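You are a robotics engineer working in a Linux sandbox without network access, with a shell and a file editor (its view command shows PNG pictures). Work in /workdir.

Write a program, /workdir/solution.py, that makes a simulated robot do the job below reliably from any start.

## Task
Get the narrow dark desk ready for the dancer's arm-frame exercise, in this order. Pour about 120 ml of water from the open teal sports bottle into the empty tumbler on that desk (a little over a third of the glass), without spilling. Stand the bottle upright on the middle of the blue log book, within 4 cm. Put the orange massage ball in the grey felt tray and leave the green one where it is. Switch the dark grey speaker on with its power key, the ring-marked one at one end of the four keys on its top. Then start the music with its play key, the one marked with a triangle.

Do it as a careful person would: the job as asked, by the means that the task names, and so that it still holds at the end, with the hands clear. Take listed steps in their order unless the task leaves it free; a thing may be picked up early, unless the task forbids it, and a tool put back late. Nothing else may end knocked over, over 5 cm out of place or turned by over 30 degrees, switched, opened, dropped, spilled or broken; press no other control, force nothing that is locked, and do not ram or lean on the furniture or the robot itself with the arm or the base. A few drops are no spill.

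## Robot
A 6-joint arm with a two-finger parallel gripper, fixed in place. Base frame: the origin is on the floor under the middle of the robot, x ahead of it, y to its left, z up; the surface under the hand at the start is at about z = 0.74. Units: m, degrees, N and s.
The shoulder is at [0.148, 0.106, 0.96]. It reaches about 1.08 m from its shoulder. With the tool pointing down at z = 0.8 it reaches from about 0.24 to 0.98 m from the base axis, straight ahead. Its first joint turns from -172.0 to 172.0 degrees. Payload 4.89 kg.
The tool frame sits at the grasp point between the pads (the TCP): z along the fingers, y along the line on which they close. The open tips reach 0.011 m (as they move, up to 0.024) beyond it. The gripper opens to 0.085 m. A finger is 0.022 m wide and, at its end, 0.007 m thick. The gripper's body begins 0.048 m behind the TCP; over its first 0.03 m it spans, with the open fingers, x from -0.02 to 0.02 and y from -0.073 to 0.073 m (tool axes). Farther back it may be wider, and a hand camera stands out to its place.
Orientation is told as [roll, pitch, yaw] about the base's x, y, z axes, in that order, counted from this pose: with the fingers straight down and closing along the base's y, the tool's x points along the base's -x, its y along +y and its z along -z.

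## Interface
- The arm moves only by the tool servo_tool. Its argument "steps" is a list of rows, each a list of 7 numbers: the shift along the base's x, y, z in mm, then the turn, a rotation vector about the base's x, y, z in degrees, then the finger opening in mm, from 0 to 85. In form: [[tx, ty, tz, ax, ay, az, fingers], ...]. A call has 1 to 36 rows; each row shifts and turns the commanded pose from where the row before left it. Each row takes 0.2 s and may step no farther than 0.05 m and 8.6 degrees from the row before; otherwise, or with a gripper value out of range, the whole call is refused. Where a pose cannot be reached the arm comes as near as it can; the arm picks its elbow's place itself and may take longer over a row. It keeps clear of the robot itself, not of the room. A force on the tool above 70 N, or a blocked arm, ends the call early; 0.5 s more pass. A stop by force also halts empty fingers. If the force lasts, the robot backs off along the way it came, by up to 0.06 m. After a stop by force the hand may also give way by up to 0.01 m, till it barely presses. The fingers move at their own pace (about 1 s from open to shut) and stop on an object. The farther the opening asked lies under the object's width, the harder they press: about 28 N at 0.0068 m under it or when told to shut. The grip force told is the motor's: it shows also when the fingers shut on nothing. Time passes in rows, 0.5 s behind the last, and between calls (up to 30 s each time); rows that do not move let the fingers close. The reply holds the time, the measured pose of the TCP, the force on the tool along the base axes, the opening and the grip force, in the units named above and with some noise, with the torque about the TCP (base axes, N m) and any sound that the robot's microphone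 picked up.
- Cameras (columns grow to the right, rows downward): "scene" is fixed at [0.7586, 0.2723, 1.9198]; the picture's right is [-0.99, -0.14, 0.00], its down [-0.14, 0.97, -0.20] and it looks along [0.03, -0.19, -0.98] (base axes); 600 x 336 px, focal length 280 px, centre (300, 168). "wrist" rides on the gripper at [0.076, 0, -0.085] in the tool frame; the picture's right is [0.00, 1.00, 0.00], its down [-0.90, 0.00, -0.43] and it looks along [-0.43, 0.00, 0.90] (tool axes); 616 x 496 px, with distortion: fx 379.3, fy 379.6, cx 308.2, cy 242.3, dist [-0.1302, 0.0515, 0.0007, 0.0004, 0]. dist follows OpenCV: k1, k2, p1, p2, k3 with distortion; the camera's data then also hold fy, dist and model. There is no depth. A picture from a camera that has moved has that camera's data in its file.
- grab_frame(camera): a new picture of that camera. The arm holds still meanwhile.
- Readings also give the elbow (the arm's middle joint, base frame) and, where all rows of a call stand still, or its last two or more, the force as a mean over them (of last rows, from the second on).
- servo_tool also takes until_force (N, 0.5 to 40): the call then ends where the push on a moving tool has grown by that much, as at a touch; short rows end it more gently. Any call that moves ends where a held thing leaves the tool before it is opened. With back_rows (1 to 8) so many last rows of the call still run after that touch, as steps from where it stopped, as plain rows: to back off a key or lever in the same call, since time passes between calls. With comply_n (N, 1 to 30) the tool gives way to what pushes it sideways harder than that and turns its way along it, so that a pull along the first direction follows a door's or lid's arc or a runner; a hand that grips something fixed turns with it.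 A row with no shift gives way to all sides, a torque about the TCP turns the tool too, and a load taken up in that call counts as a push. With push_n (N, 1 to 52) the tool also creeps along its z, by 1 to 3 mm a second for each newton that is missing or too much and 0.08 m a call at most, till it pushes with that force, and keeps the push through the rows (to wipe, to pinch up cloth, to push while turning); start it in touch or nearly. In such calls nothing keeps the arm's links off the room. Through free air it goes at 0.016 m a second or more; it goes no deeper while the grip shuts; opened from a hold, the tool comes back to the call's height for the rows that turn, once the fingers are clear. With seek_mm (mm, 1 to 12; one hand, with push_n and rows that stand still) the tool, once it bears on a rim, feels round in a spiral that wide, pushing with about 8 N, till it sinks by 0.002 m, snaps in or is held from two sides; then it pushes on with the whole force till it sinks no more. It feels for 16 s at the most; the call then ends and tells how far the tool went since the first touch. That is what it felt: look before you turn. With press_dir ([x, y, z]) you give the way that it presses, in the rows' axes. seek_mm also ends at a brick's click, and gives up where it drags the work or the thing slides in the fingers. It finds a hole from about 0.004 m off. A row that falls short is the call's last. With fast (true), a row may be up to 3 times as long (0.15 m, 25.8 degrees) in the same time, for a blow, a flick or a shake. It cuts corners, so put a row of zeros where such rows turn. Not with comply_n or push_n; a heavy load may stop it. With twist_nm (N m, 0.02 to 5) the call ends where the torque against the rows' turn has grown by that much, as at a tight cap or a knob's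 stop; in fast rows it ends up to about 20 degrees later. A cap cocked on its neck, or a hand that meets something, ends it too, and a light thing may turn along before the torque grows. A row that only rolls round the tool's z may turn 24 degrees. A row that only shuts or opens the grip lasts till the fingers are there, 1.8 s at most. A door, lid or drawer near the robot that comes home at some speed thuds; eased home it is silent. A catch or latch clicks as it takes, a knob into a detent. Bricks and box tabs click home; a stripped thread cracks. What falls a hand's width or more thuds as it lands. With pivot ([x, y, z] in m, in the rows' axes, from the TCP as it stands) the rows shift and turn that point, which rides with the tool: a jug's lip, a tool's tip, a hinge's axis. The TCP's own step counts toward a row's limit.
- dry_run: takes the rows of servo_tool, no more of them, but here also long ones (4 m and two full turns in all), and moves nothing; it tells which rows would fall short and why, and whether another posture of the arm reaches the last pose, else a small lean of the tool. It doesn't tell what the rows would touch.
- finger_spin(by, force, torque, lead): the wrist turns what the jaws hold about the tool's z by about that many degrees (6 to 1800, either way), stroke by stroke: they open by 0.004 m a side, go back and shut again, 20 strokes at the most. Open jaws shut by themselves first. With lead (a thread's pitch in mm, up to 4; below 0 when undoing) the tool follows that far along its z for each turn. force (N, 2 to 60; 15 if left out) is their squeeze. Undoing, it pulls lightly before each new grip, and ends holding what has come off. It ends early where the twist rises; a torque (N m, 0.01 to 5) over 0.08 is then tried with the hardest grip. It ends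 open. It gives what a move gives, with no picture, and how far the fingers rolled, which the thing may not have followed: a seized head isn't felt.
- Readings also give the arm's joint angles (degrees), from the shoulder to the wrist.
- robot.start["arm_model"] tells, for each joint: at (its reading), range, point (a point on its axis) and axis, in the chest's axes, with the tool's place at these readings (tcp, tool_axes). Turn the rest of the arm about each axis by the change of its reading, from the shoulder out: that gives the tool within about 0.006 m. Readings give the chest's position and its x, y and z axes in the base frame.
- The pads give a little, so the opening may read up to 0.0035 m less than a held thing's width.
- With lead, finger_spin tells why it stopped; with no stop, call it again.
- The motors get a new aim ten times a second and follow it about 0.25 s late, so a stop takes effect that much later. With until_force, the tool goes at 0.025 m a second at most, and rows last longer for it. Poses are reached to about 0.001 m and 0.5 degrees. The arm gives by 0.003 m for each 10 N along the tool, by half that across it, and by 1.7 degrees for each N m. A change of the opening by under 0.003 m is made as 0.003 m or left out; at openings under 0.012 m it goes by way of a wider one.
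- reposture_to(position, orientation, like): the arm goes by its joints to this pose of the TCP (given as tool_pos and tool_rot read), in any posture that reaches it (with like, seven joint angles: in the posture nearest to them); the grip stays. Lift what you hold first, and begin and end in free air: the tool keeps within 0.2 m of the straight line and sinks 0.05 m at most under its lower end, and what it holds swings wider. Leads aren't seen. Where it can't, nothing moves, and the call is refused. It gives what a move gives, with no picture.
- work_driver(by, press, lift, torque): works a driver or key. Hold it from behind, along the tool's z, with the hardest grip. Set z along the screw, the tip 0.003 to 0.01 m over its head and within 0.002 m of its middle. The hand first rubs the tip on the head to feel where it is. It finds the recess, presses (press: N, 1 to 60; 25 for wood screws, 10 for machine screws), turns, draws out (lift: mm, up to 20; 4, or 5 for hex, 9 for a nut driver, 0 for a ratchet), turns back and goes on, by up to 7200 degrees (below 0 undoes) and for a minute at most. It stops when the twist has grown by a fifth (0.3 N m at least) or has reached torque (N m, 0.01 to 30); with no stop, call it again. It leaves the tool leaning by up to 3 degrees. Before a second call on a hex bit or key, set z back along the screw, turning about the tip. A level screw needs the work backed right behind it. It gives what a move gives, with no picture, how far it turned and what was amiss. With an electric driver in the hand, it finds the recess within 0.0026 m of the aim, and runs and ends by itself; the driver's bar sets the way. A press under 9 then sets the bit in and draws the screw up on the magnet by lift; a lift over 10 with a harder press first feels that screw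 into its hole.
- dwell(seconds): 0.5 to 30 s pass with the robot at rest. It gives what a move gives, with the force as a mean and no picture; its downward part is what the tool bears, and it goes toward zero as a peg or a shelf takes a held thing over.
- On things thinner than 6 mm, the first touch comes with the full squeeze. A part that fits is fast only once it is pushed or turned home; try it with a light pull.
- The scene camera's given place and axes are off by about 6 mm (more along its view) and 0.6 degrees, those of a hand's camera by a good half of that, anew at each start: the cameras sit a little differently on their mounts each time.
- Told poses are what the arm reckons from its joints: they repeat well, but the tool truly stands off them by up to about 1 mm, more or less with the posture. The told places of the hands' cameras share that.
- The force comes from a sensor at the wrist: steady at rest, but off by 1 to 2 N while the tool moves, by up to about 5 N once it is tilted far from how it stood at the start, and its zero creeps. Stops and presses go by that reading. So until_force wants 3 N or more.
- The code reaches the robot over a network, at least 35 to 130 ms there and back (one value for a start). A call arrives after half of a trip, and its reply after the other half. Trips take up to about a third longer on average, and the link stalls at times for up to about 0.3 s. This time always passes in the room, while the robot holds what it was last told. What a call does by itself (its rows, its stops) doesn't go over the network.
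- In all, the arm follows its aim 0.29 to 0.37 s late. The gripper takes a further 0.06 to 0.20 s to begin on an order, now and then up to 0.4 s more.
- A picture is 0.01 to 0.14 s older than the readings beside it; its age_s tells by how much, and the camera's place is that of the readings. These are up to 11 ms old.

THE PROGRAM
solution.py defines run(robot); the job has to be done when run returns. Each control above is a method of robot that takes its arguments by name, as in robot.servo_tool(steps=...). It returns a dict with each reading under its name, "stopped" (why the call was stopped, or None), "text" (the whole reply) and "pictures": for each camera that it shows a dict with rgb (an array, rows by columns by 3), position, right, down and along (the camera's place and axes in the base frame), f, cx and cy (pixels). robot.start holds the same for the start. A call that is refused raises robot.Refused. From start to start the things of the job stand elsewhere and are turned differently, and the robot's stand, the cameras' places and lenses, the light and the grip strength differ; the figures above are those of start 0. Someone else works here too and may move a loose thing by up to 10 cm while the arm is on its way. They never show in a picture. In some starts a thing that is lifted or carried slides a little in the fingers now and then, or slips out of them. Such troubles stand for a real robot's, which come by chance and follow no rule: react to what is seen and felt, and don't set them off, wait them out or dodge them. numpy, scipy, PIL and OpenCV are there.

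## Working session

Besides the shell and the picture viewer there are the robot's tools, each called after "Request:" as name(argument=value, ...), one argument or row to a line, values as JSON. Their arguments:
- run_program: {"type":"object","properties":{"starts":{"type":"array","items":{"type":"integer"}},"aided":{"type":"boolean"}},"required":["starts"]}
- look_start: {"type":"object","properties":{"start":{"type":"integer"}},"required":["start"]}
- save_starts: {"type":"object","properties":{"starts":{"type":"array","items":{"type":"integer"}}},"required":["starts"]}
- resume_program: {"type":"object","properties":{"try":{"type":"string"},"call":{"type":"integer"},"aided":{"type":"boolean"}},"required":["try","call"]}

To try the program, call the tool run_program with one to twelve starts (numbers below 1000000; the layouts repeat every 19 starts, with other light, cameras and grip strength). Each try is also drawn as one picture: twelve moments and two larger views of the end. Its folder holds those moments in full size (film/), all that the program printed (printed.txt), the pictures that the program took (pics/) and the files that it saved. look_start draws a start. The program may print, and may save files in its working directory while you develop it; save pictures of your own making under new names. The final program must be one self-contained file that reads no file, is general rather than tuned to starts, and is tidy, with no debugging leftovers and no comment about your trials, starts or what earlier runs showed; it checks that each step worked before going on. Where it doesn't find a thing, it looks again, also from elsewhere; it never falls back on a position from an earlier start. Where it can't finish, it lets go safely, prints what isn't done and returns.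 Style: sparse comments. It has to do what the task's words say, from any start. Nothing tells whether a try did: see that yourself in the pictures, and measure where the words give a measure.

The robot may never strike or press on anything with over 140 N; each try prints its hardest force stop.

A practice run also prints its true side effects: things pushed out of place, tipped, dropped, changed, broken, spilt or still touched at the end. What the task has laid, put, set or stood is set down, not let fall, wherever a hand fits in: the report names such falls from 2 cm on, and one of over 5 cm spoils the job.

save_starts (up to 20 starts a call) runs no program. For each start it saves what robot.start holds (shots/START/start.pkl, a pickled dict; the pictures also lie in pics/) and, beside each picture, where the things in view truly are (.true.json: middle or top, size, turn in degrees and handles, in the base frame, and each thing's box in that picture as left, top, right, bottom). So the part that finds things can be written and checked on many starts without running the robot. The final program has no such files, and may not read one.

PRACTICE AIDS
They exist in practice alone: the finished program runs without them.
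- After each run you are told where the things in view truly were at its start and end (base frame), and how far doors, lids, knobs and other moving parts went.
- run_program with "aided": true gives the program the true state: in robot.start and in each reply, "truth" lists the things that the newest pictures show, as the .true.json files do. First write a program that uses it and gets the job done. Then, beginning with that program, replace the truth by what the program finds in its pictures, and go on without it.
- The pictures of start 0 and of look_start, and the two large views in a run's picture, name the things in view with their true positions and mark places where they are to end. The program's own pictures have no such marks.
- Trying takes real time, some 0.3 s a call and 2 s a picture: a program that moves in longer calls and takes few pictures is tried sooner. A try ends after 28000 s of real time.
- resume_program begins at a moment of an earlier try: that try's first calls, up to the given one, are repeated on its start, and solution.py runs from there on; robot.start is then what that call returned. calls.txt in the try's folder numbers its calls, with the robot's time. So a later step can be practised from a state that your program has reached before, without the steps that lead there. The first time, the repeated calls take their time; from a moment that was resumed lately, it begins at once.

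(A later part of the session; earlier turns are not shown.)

Request:
run_program(
  starts=[8,9,10,11,12,13,14,15,16,17,18],
)

```text
start 8: the program ran to its end; ended at 332 s after 232 calls; force stops 0; side effects: none; picture: runs/010_start8/film.png
truly, at the start (base frame, m): sports bottle middle [0.498, 0.285, 0.844], turned -99.0 degrees; tumbler middle [0.739, 0.198, 0.786], turned 35.0 degrees; practice log book middle [0.76, 0.407, 0.746], turned 27.0 degrees; massage ball middle [0.461, 0.107, 0.771], turned -107.0 degrees; felt tray middle [0.763, -0.017, 0.755], turned 84.0 degrees; speaker power key middle [0.797, -0.256, 0.859], slid to -0.0 (shut 0.0, open 0.002); speaker play key middle [0.77, -0.291, 0.859], slid to -0.0 (shut 0.0, open 0.002); massage ball middle [0.52, -0.209, 0.771], turned 180.0 degrees; speaker volume down key middle [0.743, -0.326, 0.859], slid to -0.0 (shut 0.0, open 0.002); portable speaker middle [0.746, -0.301, 0.799], turned -128.0 degrees
truly, at the end (base frame, m): sports bottle middle [0.759, 0.406, 0.856], turned -69.0 degrees; tumbler middle [0.739, 0.198, 0.786], turned 35.0 degrees; practice log book middle [0.76, 0.407, 0.746], turned 27.0 degrees; massage ball middle [0.761, -0.018, 0.776], turned -117.0 degrees; felt tray middle [0.763, -0.017, 0.755], turned 84.0 degrees; speaker power key middle [0.797, -0.256, 0.859], slid to -0.0 (shut 0.0, open 0.002); speaker play key middle [0.77, -0.291, 0.859], slid to -0.0 (shut 0.0, open 0.002); speaker volume down key middle [0.743, -0.326, 0.859], slid to -0.0 (shut 0.0, open 0.002); speaker volume up key middle [0.716, -0.36, 0.859], slid to -0.0 (shut 0.0, open 0.002); portable speaker middle [0.746, -0.301, 0.799], turned -128.0 degrees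; massage ball middle [0.52, -0.209, 0.771], turned 180.0 degrees
truly, parts that move: speaker power key slides from 0 (shut) to 2 (open) mm: -0 at the start, -0 to 1.3 on the way, -0 at the end; speaker play key slides from 0 (shut) to 2 (open) mm: -0 at the start, -0 to 1.3 on the way, -0 at the end; speaker volume down key slides from 0 (shut) to 2 (open) mm: -0 at the start, -0 to -0 on the way, -0 at the end; speaker volume up key slides from 0 (shut) to 2 (open) mm: -0 at the start, -0 to -0 on the way, -0 at the end; desk drawer slides from 0 (shut) to 300 (open) mm: 0 at the start, 0 to 0 on the way, 0 at the end
POURED 125 seen 145.28928462915843 total 256
LOST cal 143 [np.float64(256.26911314984716), np.float64(113.45565749235473)]
Done.

start 9: the program ran to its end; ended at 331 s after 232 calls; force stops 0; side effects: none; picture: runs/010_start9/film.png
truly, at the start (base frame, m): sports bottle middle [0.688, 0.186, 0.844], turned -35.0 degrees; tumbler middle [0.611, -0.012, 0.786], turned 73.0 degrees; practice log book middle [0.884, 0.17, 0.746], turned 180.0 degrees; massage ball middle [0.548, -0.389, 0.771], turned 54.0 degrees; felt tray middle [0.855, -0.044, 0.755], turned -114.0 degrees; sports bottle cap middle [0.65, 0.33, 0.748], turned 180.0 degrees
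truly, at the end (base frame, m): sports bottle middle [0.881, 0.169, 0.856], turned -35.0 degrees; tumbler middle [0.611, -0.012, 0.786], turned 73.0 degrees; practice log book middle [0.884, 0.17, 0.746], turned 180.0 degrees; massage ball middle [0.854, -0.042, 0.776], turned 94.0 degrees; felt tray middle [0.855, -0.044, 0.755], turned -114.0 degrees; speaker power key middle [0.897, -0.307, 0.859], slid to -0.0 (shut 0.0, open 0.002); speaker play key middle [0.87, -0.341, 0.859], slid to -0.0 (shut 0.0, open 0.002); speaker volume down key middle [0.843, -0.376, 0.859], slid to -0.0 (shut 0.0, open 0.002); speaker volume up key middle [0.816, -0.411, 0.859], slid to -0.0 (shut 0.0, open 0.002); portable speaker middle [0.846, -0.351, 0.799], turned -128.0 degrees; massage ball middle [0.664, -0.38, 0.771], turned 180.0 degrees
truly, parts that move: speaker power key slides from 0 (shut) to 2 (open) mm: -0 at the start, -0 to 1.4 on the way, -0 at the end; speaker play key slides from 0 (shut) to 2 (open) mm: -0 at the start, -0 to 1.3 on the way, -0 at the end; desk drawer slides from 0 (shut) to 300 (open) mm: 0 at the start, 0 to 0 on the way, 0 at the end; speaker volume down key slides from 0 (shut) to 2 (open) mm: -0 at the start, -0 to -0 on the way, -0 at the end; speaker volume up key slides from 0 (shut) to 2 (open) mm: -0 at the start, -0 to -0 on the way, -0 at the end
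POURED 122 seen 116.8271132119786 total 275
LOST cal 134 [np.float64(275.43323139653415), np.float64(141.2844036697248)]
Done.

start 10: the program ran to its end; ended at 315 s after 226 calls; force stops 0; side effects: none; picture: runs/010_start10/film.png
truly, at the start (base frame, m): sports bottle middle [0.503, 0.157, 0.844], turned 83.0 degrees; tumbler middle [0.656, 0.105, 0.786], turned -95.0 degrees; practice log book middle [0.765, 0.495, 0.746], turned 124.0 degrees; massage ball middle [0.56, -0.12, 0.771], turned -2.0 degrees; felt tray middle [0.836, 0.045, 0.755], turned 74.0 degrees; speaker power key middle [0.847, -0.257, 0.859], slid to -0.0 (shut 0.0, open 0.002); speaker play key middle [0.82, -0.291, 0.859], slid to -0.0 (shut 0.0, open 0.002); speaker volume down key middle [0.793, -0.326, 0.859], slid to -0.0 (shut 0.0, open 0.002); massage ball middle [0.57, -0.237, 0.771], turned 180.0 degrees; speaker volume up key middle [0.766, -0.361, 0.859], slid to -0.0 (shut 0.0, open 0.002); portable speaker middle [0.796, -0.301, 0.799], turned -128.0 degrees
truly, at the end (base frame, m): sports bottle middle [0.765, 0.495, 0.856], turned 143.0 degrees; tumbler middle [0.656, 0.105, 0.786], turned -95.0 degrees; practice log book middle [0.765, 0.495, 0.746], turned 124.0 degrees; massage ball middle [0.832, 0.046, 0.776], turned 38.0 degrees; felt tray middle [0.836, 0.045, 0.755], turned 74.0 degrees; speaker power key middle [0.847, -0.257, 0.859], slid to -0.0 (shut 0.0, open 0.002); speaker play key middle [0.82, -0.291, 0.859], slid to -0.0 (shut 0.0, open 0.002); speaker volume down key middle [0.793, -0.326, 0.859], slid to -0.0 (shut 0.0, open 0.002); speaker volume up key middle [0.766, -0.361, 0.859], slid to -0.0 (shut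 0.0, open 0.002); portable speaker middle [0.796, -0.301, 0.799], turned -128.0 degrees; massage ball middle [0.57, -0.237, 0.771], turned 180.0 degrees
truly, parts that move: speaker power key slides from 0 (shut) to 2 (open) mm: -0 at the start, -0 to 1.2 on the way, -0 at the end; speaker play key slides from 0 (shut) to 2 (open) mm: -0 at the start, -0 to 1.2 on the way, -0 at the end; speaker volume down key slides from 0 (shut) to 2 (open) mm: -0 at the start, -0 to -0 on the way, -0 at the end; speaker volume up key slides from 0 (shut) to 2 (open) mm: -0 at the start, -0 to -0 on the way, -0 at the end; desk drawer slides from 0 (shut) to 300 (open) mm: 0 at the start, 0 to 0 on the way, 0 at the end
POURED 127 seen 129.56937516185968 total 258
LOST cal 143 [np.float64(257.69622833843016), np.float64(115.18858307849136)]
Done.

start 11: the program ran to its end; ended at 315 s after 220 calls; force stops 0; side effects: none; picture: runs/010_start11/film.png
truly, at the start (base frame, m): sports bottle middle [0.57, 0.311, 0.844], turned 99.0 degrees; tumbler middle [0.571, 0.126, 0.786], turned -111.0 degrees; practice log book middle [0.833, 0.324, 0.746], turned 94.0 degrees; massage ball middle [0.631, -0.004, 0.771], turned 89.0 degrees; felt tray middle [0.774, 0.033, 0.755], turned 90.0 degrees; sports bottle cap middle [0.6, 0.43, 0.748], turned 180.0 degrees
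truly, at the end (base frame, m): sports bottle middle [0.83, 0.323, 0.856], turned 84.0 degrees; tumbler middle [0.571, 0.126, 0.786], turned -111.0 degrees; practice log book middle [0.833, 0.324, 0.746], turned 94.0 degrees; massage ball middle [0.771, 0.032, 0.776], turned 89.0 degrees; felt tray middle [0.774, 0.033, 0.755], turned 90.0 degrees; speaker power key middle [0.847, -0.207, 0.859], slid to -0.0 (shut 0.0, open 0.002); speaker play key middle [0.82, -0.241, 0.859], slid to -0.0 (shut 0.0, open 0.002); speaker volume down key middle [0.793, -0.276, 0.859], slid to -0.0 (shut 0.0, open 0.002); speaker volume up key middle [0.766, -0.311, 0.859], slid to -0.0 (shut 0.0, open 0.002); portable speaker middle [0.796, -0.251, 0.799], turned -128.0 degrees; massage ball middle [0.57, -0.201, 0.771], turned 180.0 degrees
truly, parts that move: speaker play key slides from 0 (shut) to 2 (open) mm: -0 at the start, -0 to 1.4 on the way, -0 at the end; speaker power key slides from 0 (shut) to 2 (open) mm: -0 at the start, -0 to 1.3 on the way, -0 at the end; desk drawer slides from 0 (shut) to 300 (open) mm: 0 at the start, 0 to 0 on the way, 0 at the end; speaker volume down key slides from 0 (shut) to 2 (open) mm: -0 at the start, -0 to -0 on the way, -0 at the end; speaker volume up key slides from 0 (shut) to 2 (open) mm: -0 at the start, -0 to -0 on the way, -0 at the end
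POURED 120 seen 124.08598198165923 total 251
LOST cal 101 [np.float64(250.9683995922528), np.float64(150.35677879714578)]
Done.

start 12: the program ran to its end; ended at 327 s after 226 calls; force stops 0; side effects: none; picture: runs/010_start12/film.png
truly, at the start (base frame, m): sports bottle middle [0.541, 0.469, 0.844], turned -81.0 degrees; tumbler middle [0.625, 0.046, 0.786], turned -3.0 degrees; practice log book middle [0.68, 0.404, 0.746], turned 97.0 degrees; massage ball middle [0.555, -0.179, 0.771], turned 53.0 degrees; felt tray middle [0.788, 0.058, 0.755], turned 75.0 degrees; speaker power key middle [0.797, -0.256, 0.859], slid to -0.0 (shut 0.0, open 0.002); speaker play key middle [0.77, -0.291, 0.859], slid to -0.0 (shut 0.0, open 0.002)
truly, at the end (base frame, m): sports bottle middle [0.68, 0.4, 0.856], turned -97.0 degrees; tumbler middle [0.625, 0.046, 0.786], turned -3.0 degrees; practice log book middle [0.68, 0.404, 0.746], turned 97.0 degrees; massage ball middle [0.786, 0.058, 0.776], turned 113.0 degrees; felt tray middle [0.788, 0.058, 0.755], turned 75.0 degrees; speaker power key middle [0.797, -0.256, 0.859], slid to -0.0 (shut 0.0, open 0.002); speaker play key middle [0.77, -0.291, 0.859], slid to -0.0 (shut 0.0, open 0.002); speaker volume down key middle [0.743, -0.326, 0.859], slid to -0.0 (shut 0.0, open 0.002); speaker volume up key middle [0.716, -0.36, 0.859], slid to -0.0 (shut 0.0, open 0.002); portable speaker middle [0.746, -0.301, 0.799], turned -128.0 degrees; massage ball middle [0.52, -0.291, 0.771], turned 180.0 degrees
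truly, parts that move: speaker power key slides from 0 (shut) to 2 (open) mm: -0 at the start, -0 to 1.2 on the way, -0 at the end; speaker play key slides from 0 (shut) to 2 (open) mm: -0 at the start, -0 to 1.2 on the way, -0 at the end; speaker volume up key slides from 0 (shut) to 2 (open) mm: -0 at the start, -0 to -0 on the way, -0 at the end; speaker volume down key slides from 0 (shut) to 2 (open) mm: -0 at the start, -0 to -0 on the way, -0 at the end
POURED 119 seen 124.08598198165923 total 262
LOST cal 128 [np.float64(262.18144750254845), np.float64(133.74108053007137)]
Done.

start 13: the program ran to its end; ended at 879 s after 593 calls; force stops 0; side effects: none; picture: runs/010_start13/film.png
truly, at the start (base frame, m): sports bottle middle [0.803, 0.11, 0.844], turned 88.0 degrees; tumbler middle [0.605, 0.145, 0.786], turned -118.0 degrees; practice log book middle [0.859, 0.326, 0.746], turned -93.0 degrees; massage ball middle [0.671, -0.003, 0.771], turned 154.0 degrees; felt tray middle [0.869, -0.046, 0.755], turned 49.0 degrees; speaker play key middle [0.87, -0.291, 0.859], slid to -0.0 (shut 0.0, open 0.002); massage ball middle [0.62, -0.212, 0.771], turned 180.0 degrees; desk drawer middle [0.676, 0.199, 0.673], slid to 0.0 (shut 0.0, open 0.3)
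truly, at the end (base frame, m): sports bottle middle [0.807, 0.112, 0.844], turned 125.0 degrees; tumbler middle [0.605, 0.145, 0.786], turned -118.0 degrees; practice log book middle [0.859, 0.326, 0.746], turned -93.0 degrees; massage ball middle [0.671, -0.003, 0.771], turned 154.0 degrees; felt tray middle [0.869, -0.046, 0.755], turned 49.0 degrees
truly, parts that move: speaker play key slides from 0 (shut) to 2 (open) mm: -0 at the start, -0 to -0 on the way, -0 at the end; desk drawer slides from 0 (shut) to 300 (open) mm: 0 at the start, 0 to 0 on the way, 0 at the end; speaker power key slides from 0 (shut) to 2 (open) mm: -0 at the start, -0 to -0 on the way, -0 at the end
POURED 115 seen 99.82560132679232 total 275
LOST 136.6972477064219
POURED 115 seen None total 275
LOST 130.47910295616714
LOST cal 122 [np.float64(275.33129459734954), np.float64(138.63404689092764), np.float64(144.8521916411824), np.float64(153.31294597349637)]
Trying again: the book is not where it was
Trying again: the book is not where it was
Trying again: the book is not where it was
Trying again: the book is not where it was
Trying again: the book is not where it was
Not done: stand the bottle on the log book, put the orange ball in the tray, switch the speaker on, start the music

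start 14: the program ran to its end; ended at 313 s after 226 calls; force stops 0; side effects: none; picture: runs/010_start14/film.png
truly, at the start (base frame, m): sports bottle middle [0.567, 0.292, 0.844], turned 108.0 degrees; tumbler middle [0.59, 0.187, 0.786], turned -172.0 degrees; practice log book middle [0.832, 0.238, 0.746], turned 80.0 degrees; massage ball middle [0.578, 0.079, 0.771], turned 14.0 degrees; felt tray middle [0.815, 0.003, 0.755], turned -19.0 degrees; sports bottle cap middle [0.65, 0.38, 0.748], turned 180.0 degrees
truly, at the end (base frame, m): sports bottle middle [0.831, 0.24, 0.856], turned 107.0 degrees; tumbler middle [0.59, 0.187, 0.786], turned -172.0 degrees; practice log book middle [0.832, 0.238, 0.746], turned 80.0 degrees; massage ball middle [0.813, 0.003, 0.776], turned -46.0 degrees; felt tray middle [0.815, 0.003, 0.755], turned -19.0 degrees; speaker power key middle [0.897, -0.257, 0.859], slid to -0.0 (shut 0.0, open 0.002); speaker play key middle [0.87, -0.291, 0.859], slid to -0.0 (shut 0.0, open 0.002); speaker volume down key middle [0.843, -0.326, 0.859], slid to -0.0 (shut 0.0, open 0.002); speaker volume up key middle [0.816, -0.361, 0.859], slid to -0.0 (shut 0.0, open 0.002); portable speaker middle [0.846, -0.301, 0.799], turned -128.0 degrees; massage ball middle [0.62, -0.248, 0.771], turned 180.0 degrees
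truly, parts that move: speaker play key slides from 0 (shut) to 2 (open) mm: -0 at the start, -0 to 1.3 on the way, -0 at the end; speaker power key slides from 0 (shut) to 2 (open) mm: -0 at the start, -0 to 1.3 on the way, -0 at the end; desk drawer slides from 0 (shut) to 300 (open) mm: 0 at the start, 0 to 0 on the way, 0 at the end; speaker volume down key slides from 0 (shut) to 2 (open) mm: -0 at the start, -0 to -0 on the way, -0 at the end; speaker volume up key slides from 0 (shut) to 2 (open) mm: -0 at the start, -0 to -0 on the way, -0 at the end
POURED 122 seen 135.08651905816458 total 244
LOST cal 136 [np.float64(244.1386340468909), np.float64(107.64525993883791)]
Done.

start 15: the program ran to its end; ended at 334 s after 226 calls; force stops 0; side effects: none; picture: runs/010_start15/film.png
truly, at the start (base frame, m): sports bottle middle [0.535, 0.48, 0.844], turned 180.0 degrees; tumbler middle [0.534, 0.075, 0.786], turned -120.0 degrees; practice log book middle [0.755, 0.274, 0.746], turned -163.0 degrees; massage ball middle [0.651, -0.123, 0.771], turned -88.0 degrees; felt tray middle [0.788, 0.05, 0.755], turned -116.0 degrees; speaker power key middle [0.797, -0.257, 0.859], slid to -0.0 (shut 0.0, open 0.002); speaker play key middle [0.77, -0.291, 0.859], slid to -0.0 (shut 0.0, open 0.002); speaker volume up key middle [0.716, -0.361, 0.859], slid to -0.0 (shut 0.0, open 0.002); speaker volume down key middle [0.743, -0.326, 0.859], slid to -0.0 (shut 0.0, open 0.002); massage ball middle [0.52, -0.236, 0.771], turned 180.0 degrees; portable speaker middle [0.746, -0.301, 0.799], turned -128.0 degrees
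truly, at the end (base frame, m): sports bottle middle [0.752, 0.268, 0.856], turned 158.0 degrees; tumbler middle [0.534, 0.075, 0.786], turned -120.0 degrees; practice log book middle [0.755, 0.274, 0.746], turned -163.0 degrees; massage ball middle [0.788, 0.049, 0.776], turned -78.0 degrees; felt tray middle [0.788, 0.05, 0.755], turned -116.0 degrees; speaker power key middle [0.797, -0.257, 0.859], slid to -0.0 (shut 0.0, open 0.002); speaker play key middle [0.77, -0.291, 0.859], slid to -0.0 (shut 0.0, open 0.002); speaker volume down key middle [0.743, -0.326, 0.859], slid to -0.0 (shut 0.0, open 0.002); speaker volume up key middle [0.716, -0.361, 0.859], slid to -0.0 (shut 0.0, open 0.002); portable speaker middle [0.746, -0.301, 0.799], turned -128.0 degrees; massage ball middle [0.52, -0.236, 0.771], turned 180.0 degrees
truly, parts that move: speaker power key slides from 0 (shut) to 2 (open) mm: -0 at the start, -0 to 1.2 on the way, -0 at the end; speaker play key slides from 0 (shut) to 2 (open) mm: -0 at the start, -0 to 1.2 on the way, -0 at the end; speaker volume up key slides from 0 (shut) to 2 (open) mm: -0 at the start, -0 to -0 on the way, -0 at the end; speaker volume down key slides from 0 (shut) to 2 (open) mm: -0 at the start, -0 to -0 on the way, -0 at the end; desk drawer slides from 0 (shut) to 300 (open) mm: 0 at the start, 0 to 0 on the way, 0 at the end
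POURED 125 seen 120.44908578983183 total 272
LOST cal 119 [np.float64(272.4770642201834), np.float64(153.00713557594307)]
Done.

start 16: the program ran to its end; ended at 322 s after 226 calls; force stops 0; side effects: none; picture: runs/010_start16/film.png
truly, at the start (base frame, m): sports bottle middle [0.682, 0.512, 0.844], turned -98.0 degrees; tumbler middle [0.592, 0.094, 0.786], turned -18.0 degrees; practice log book middle [0.852, 0.341, 0.746], turned 104.0 degrees; massage ball middle [0.608, -0.143, 0.771], turned -128.0 degrees; felt tray middle [0.824, 0.093, 0.755], turned -68.0 degrees
truly, at the end (base frame, m): sports bottle middle [0.852, 0.339, 0.856], turned -112.0 degrees; tumbler middle [0.592, 0.094, 0.786], turned -18.0 degrees; practice log book middle [0.852, 0.341, 0.746], turned 104.0 degrees; massage ball middle [0.822, 0.094, 0.776], turned -58.0 degrees; felt tray middle [0.824, 0.093, 0.755], turned -68.0 degrees; speaker power key middle [0.897, -0.256, 0.859], slid to -0.0 (shut 0.0, open 0.002); speaker play key middle [0.87, -0.291, 0.859], slid to -0.0 (shut 0.0, open 0.002); speaker volume down key middle [0.843, -0.326, 0.859], slid to -0.0 (shut 0.0, open 0.002); speaker volume up key middle [0.816, -0.36, 0.859], slid to -0.0 (shut 0.0, open 0.002); portable speaker middle [0.846, -0.301, 0.799], turned -128.0 degrees; massage ball middle [0.62, -0.237, 0.771], turned 180.0 degrees
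truly, parts that move: speaker play key slides from 0 (shut) to 2 (open) mm: -0 at the start, -0 to 1.3 on the way, -0 at the end; speaker power key slides from 0 (shut) to 2 (open) mm: -0 at the start, -0 to 1.3 on the way, -0 at the end; desk drawer slides from 0 (shut) to 300 (open) mm: 0 at the start, 0 to 0 on the way, 0 at the end; speaker volume down key slides from 0 (shut) to 2 (open) mm: -0 at the start, -0 to -0 on the way, -0 at the end; speaker volume up key slides from 0 (shut) to 2 (open) mm: -0 at the start, -0 to -0 on the way, -0 at the end
POURED 123 seen 130.48655254833696 total 248
LOST cal 135 [np.float64(247.50254841997963), np.float64(112.74209989806322)]
Done.

start 17: the program ran to its end; ended at 331 s after 226 calls; force stops 0; side effects: none; picture: runs/010_start17/film.png
truly, at the start (base frame, m): sports bottle middle [0.539, 0.048, 0.844], turned -1.0 degrees; tumbler middle [0.652, 0.088, 0.786], turned 94.0 degrees; practice log book middle [0.831, 0.125, 0.746], turned 171.0 degrees; massage ball middle [0.625, -0.163, 0.771], turned -12.0 degrees; felt tray middle [0.783, -0.111, 0.755], turned 90.0 degrees; speaker power key middle [0.847, -0.306, 0.859], slid to -0.0 (shut 0.0, open 0.002); speaker play key middle [0.82, -0.341, 0.859], slid to -0.0 (shut 0.0, open 0.002)
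truly, at the end (base frame, m): sports bottle middle [0.83, 0.124, 0.856], turned -1.0 degrees; tumbler middle [0.652, 0.088, 0.786], turned 94.0 degrees; practice log book middle [0.831, 0.125, 0.746], turned 171.0 degrees; massage ball middle [0.779, -0.109, 0.776], turned -1.0 degrees; felt tray middle [0.783, -0.111, 0.755], turned 90.0 degrees; speaker power key middle [0.847, -0.306, 0.859], slid to -0.0 (shut 0.0, open 0.002); speaker play key middle [0.82, -0.341, 0.859], slid to -0.0 (shut 0.0, open 0.002); speaker volume down key middle [0.793, -0.376, 0.859], slid to -0.0 (shut 0.0, open 0.002); speaker volume up key middle [0.766, -0.41, 0.859], slid to -0.0 (shut 0.0, open 0.002); portable speaker middle [0.796, -0.351, 0.799], turned -128.0 degrees; massage ball middle [0.61, -0.38, 0.771], turned 180.0 degrees
truly, parts that move: speaker power key slides from 0 (shut) to 2 (open) mm: -0 at the start, -0 to 1.5 on the way, -0 at the end; speaker play key slides from 0 (shut) to 2 (open) mm: -0 at the start, -0 to 1.5 on the way, -0 at the end; desk drawer slides from 0 (shut) to 300 (open) mm: 0 at the start, 0 to 0 on the way, 0 at the end; speaker volume down key slides from 0 (shut) to 2 (open) mm: -0 at the start, -0 to -0 on the way, -0 at the end; speaker volume up key slides from 0 (shut) to 2 (open) mm: -0 at the start, -0 to -0 on the way, -0 at the end
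POURED 124 seen 125.91003602085013 total 262
LOST cal 99 [np.float64(262.0795107033639), np.float64(162.99694189602448)]
Done.

start 18: the program ran to its end; ended at 461 s after 320 calls; force stops 0; side effects: none; picture: runs/010_start18/film.png
truly, at the start (base frame, m): sports bottle middle [0.748, 0.217, 0.844], turned 86.0 degrees; tumbler middle [0.585, 0.203, 0.786], turned -74.0 degrees; practice log book middle [0.804, 0.394, 0.746], turned 91.0 degrees; massage ball middle [0.677, -0.298, 0.771], turned 91.0 degrees; felt tray middle [0.672, -0.017, 0.755], turned 151.0 degrees; massage ball middle [0.62, -0.199, 0.771], turned 180.0 degrees; speaker volume up key middle [0.816, -0.31, 0.859], slid to -0.0 (shut 0.0, open 0.002)
truly, at the end (base frame, m): sports bottle middle [0.803, 0.392, 0.856], turned 52.0 degrees; tumbler middle [0.585, 0.203, 0.786], turned -74.0 degrees; practice log book middle [0.804, 0.394, 0.746], turned 91.0 degrees; massage ball middle [0.671, -0.017, 0.776], turned 121.0 degrees; felt tray middle [0.672, -0.017, 0.755], turned 151.0 degrees; speaker power key middle [0.897, -0.206, 0.859], slid to -0.0 (shut 0.0, open 0.002); speaker play key middle [0.87, -0.241, 0.859], slid to -0.0 (shut 0.0, open 0.002); speaker volume down key middle [0.843, -0.276, 0.859], slid to -0.0 (shut 0.0, open 0.002); speaker volume up key middle [0.816, -0.31, 0.859], slid to -0.0 (shut 0.0, open 0.002); portable speaker middle [0.846, -0.251, 0.799], turned -128.0 degrees; massage ball middle [0.62, -0.199, 0.771], turned 180.0 degrees
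truly, parts that move: speaker volume up key slides from 0 (shut) to 2 (open) mm: -0 at the start, -0 to -0 on the way, -0 at the end; speaker power key slides from 0 (shut) to 2 (open) mm: -0 at the start, -0 to 1.2 on the way, -0 at the end; speaker play key slides from 0 (shut) to 2 (open) mm: -0 at the start, -0 to 1.3 on the way, -0 at the end; desk drawer slides from 0 (shut) to 300 (open) mm: 0 at the start, 0 to 0 on the way, 0 at the end; speaker volume down key slides from 0 (shut) to 2 (open) mm: -0 at the start, -0 to -0 on the way, -0 at the end
POURED 125 seen 177.55135451490148 total 261
LOST cal 143 [np.float64(261.1620795107034), np.float64(117.83893985728848)]
Trying again: the book is not where it was
Done.
```

```bash
cd /workdir; ls; ls dev dev/parts runs | head -100; wc -l dev/parts/*
```

```text
dev
pics
runs
shots
solution.py
start0
view
dev:
build.sh
common.py
data.py
dbg.py
dbg2.py
e1.py
e2.py
e3.py
e4.py
fitfingers.py
geo.py
lib0.py
parts
show.sh
sol.py
t.py
t2.py
t3.py
unwrap.py
vs.py
water.py

dev/parts:
10_head.py
20_view.py
30_find.py
40_plan.py
50_arm.py
60_job.py

runs:
002_start0
003_start0
004_start0
005_start0
005_start1
005_start2
005_start3
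005_start4
005_start5
005_start6
005_start7
005_start8
005_start9
006_start0
007_start0
008_start1
009_start2
009_start3
009_start4
009_start5
009_start6
009_start7
010_start10
010_start11
010_start12
010_start13
010_start14
010_start15
010_start16
010_start17
010_start18
010_start8
010_start9
   66 dev/parts/10_head.py
  170 dev/parts/20_view.py
  256 dev/parts/30_find.py
  263 dev/parts/40_plan.py
  116 dev/parts/50_arm.py
  421 dev/parts/60_job.py
 1292 total
```

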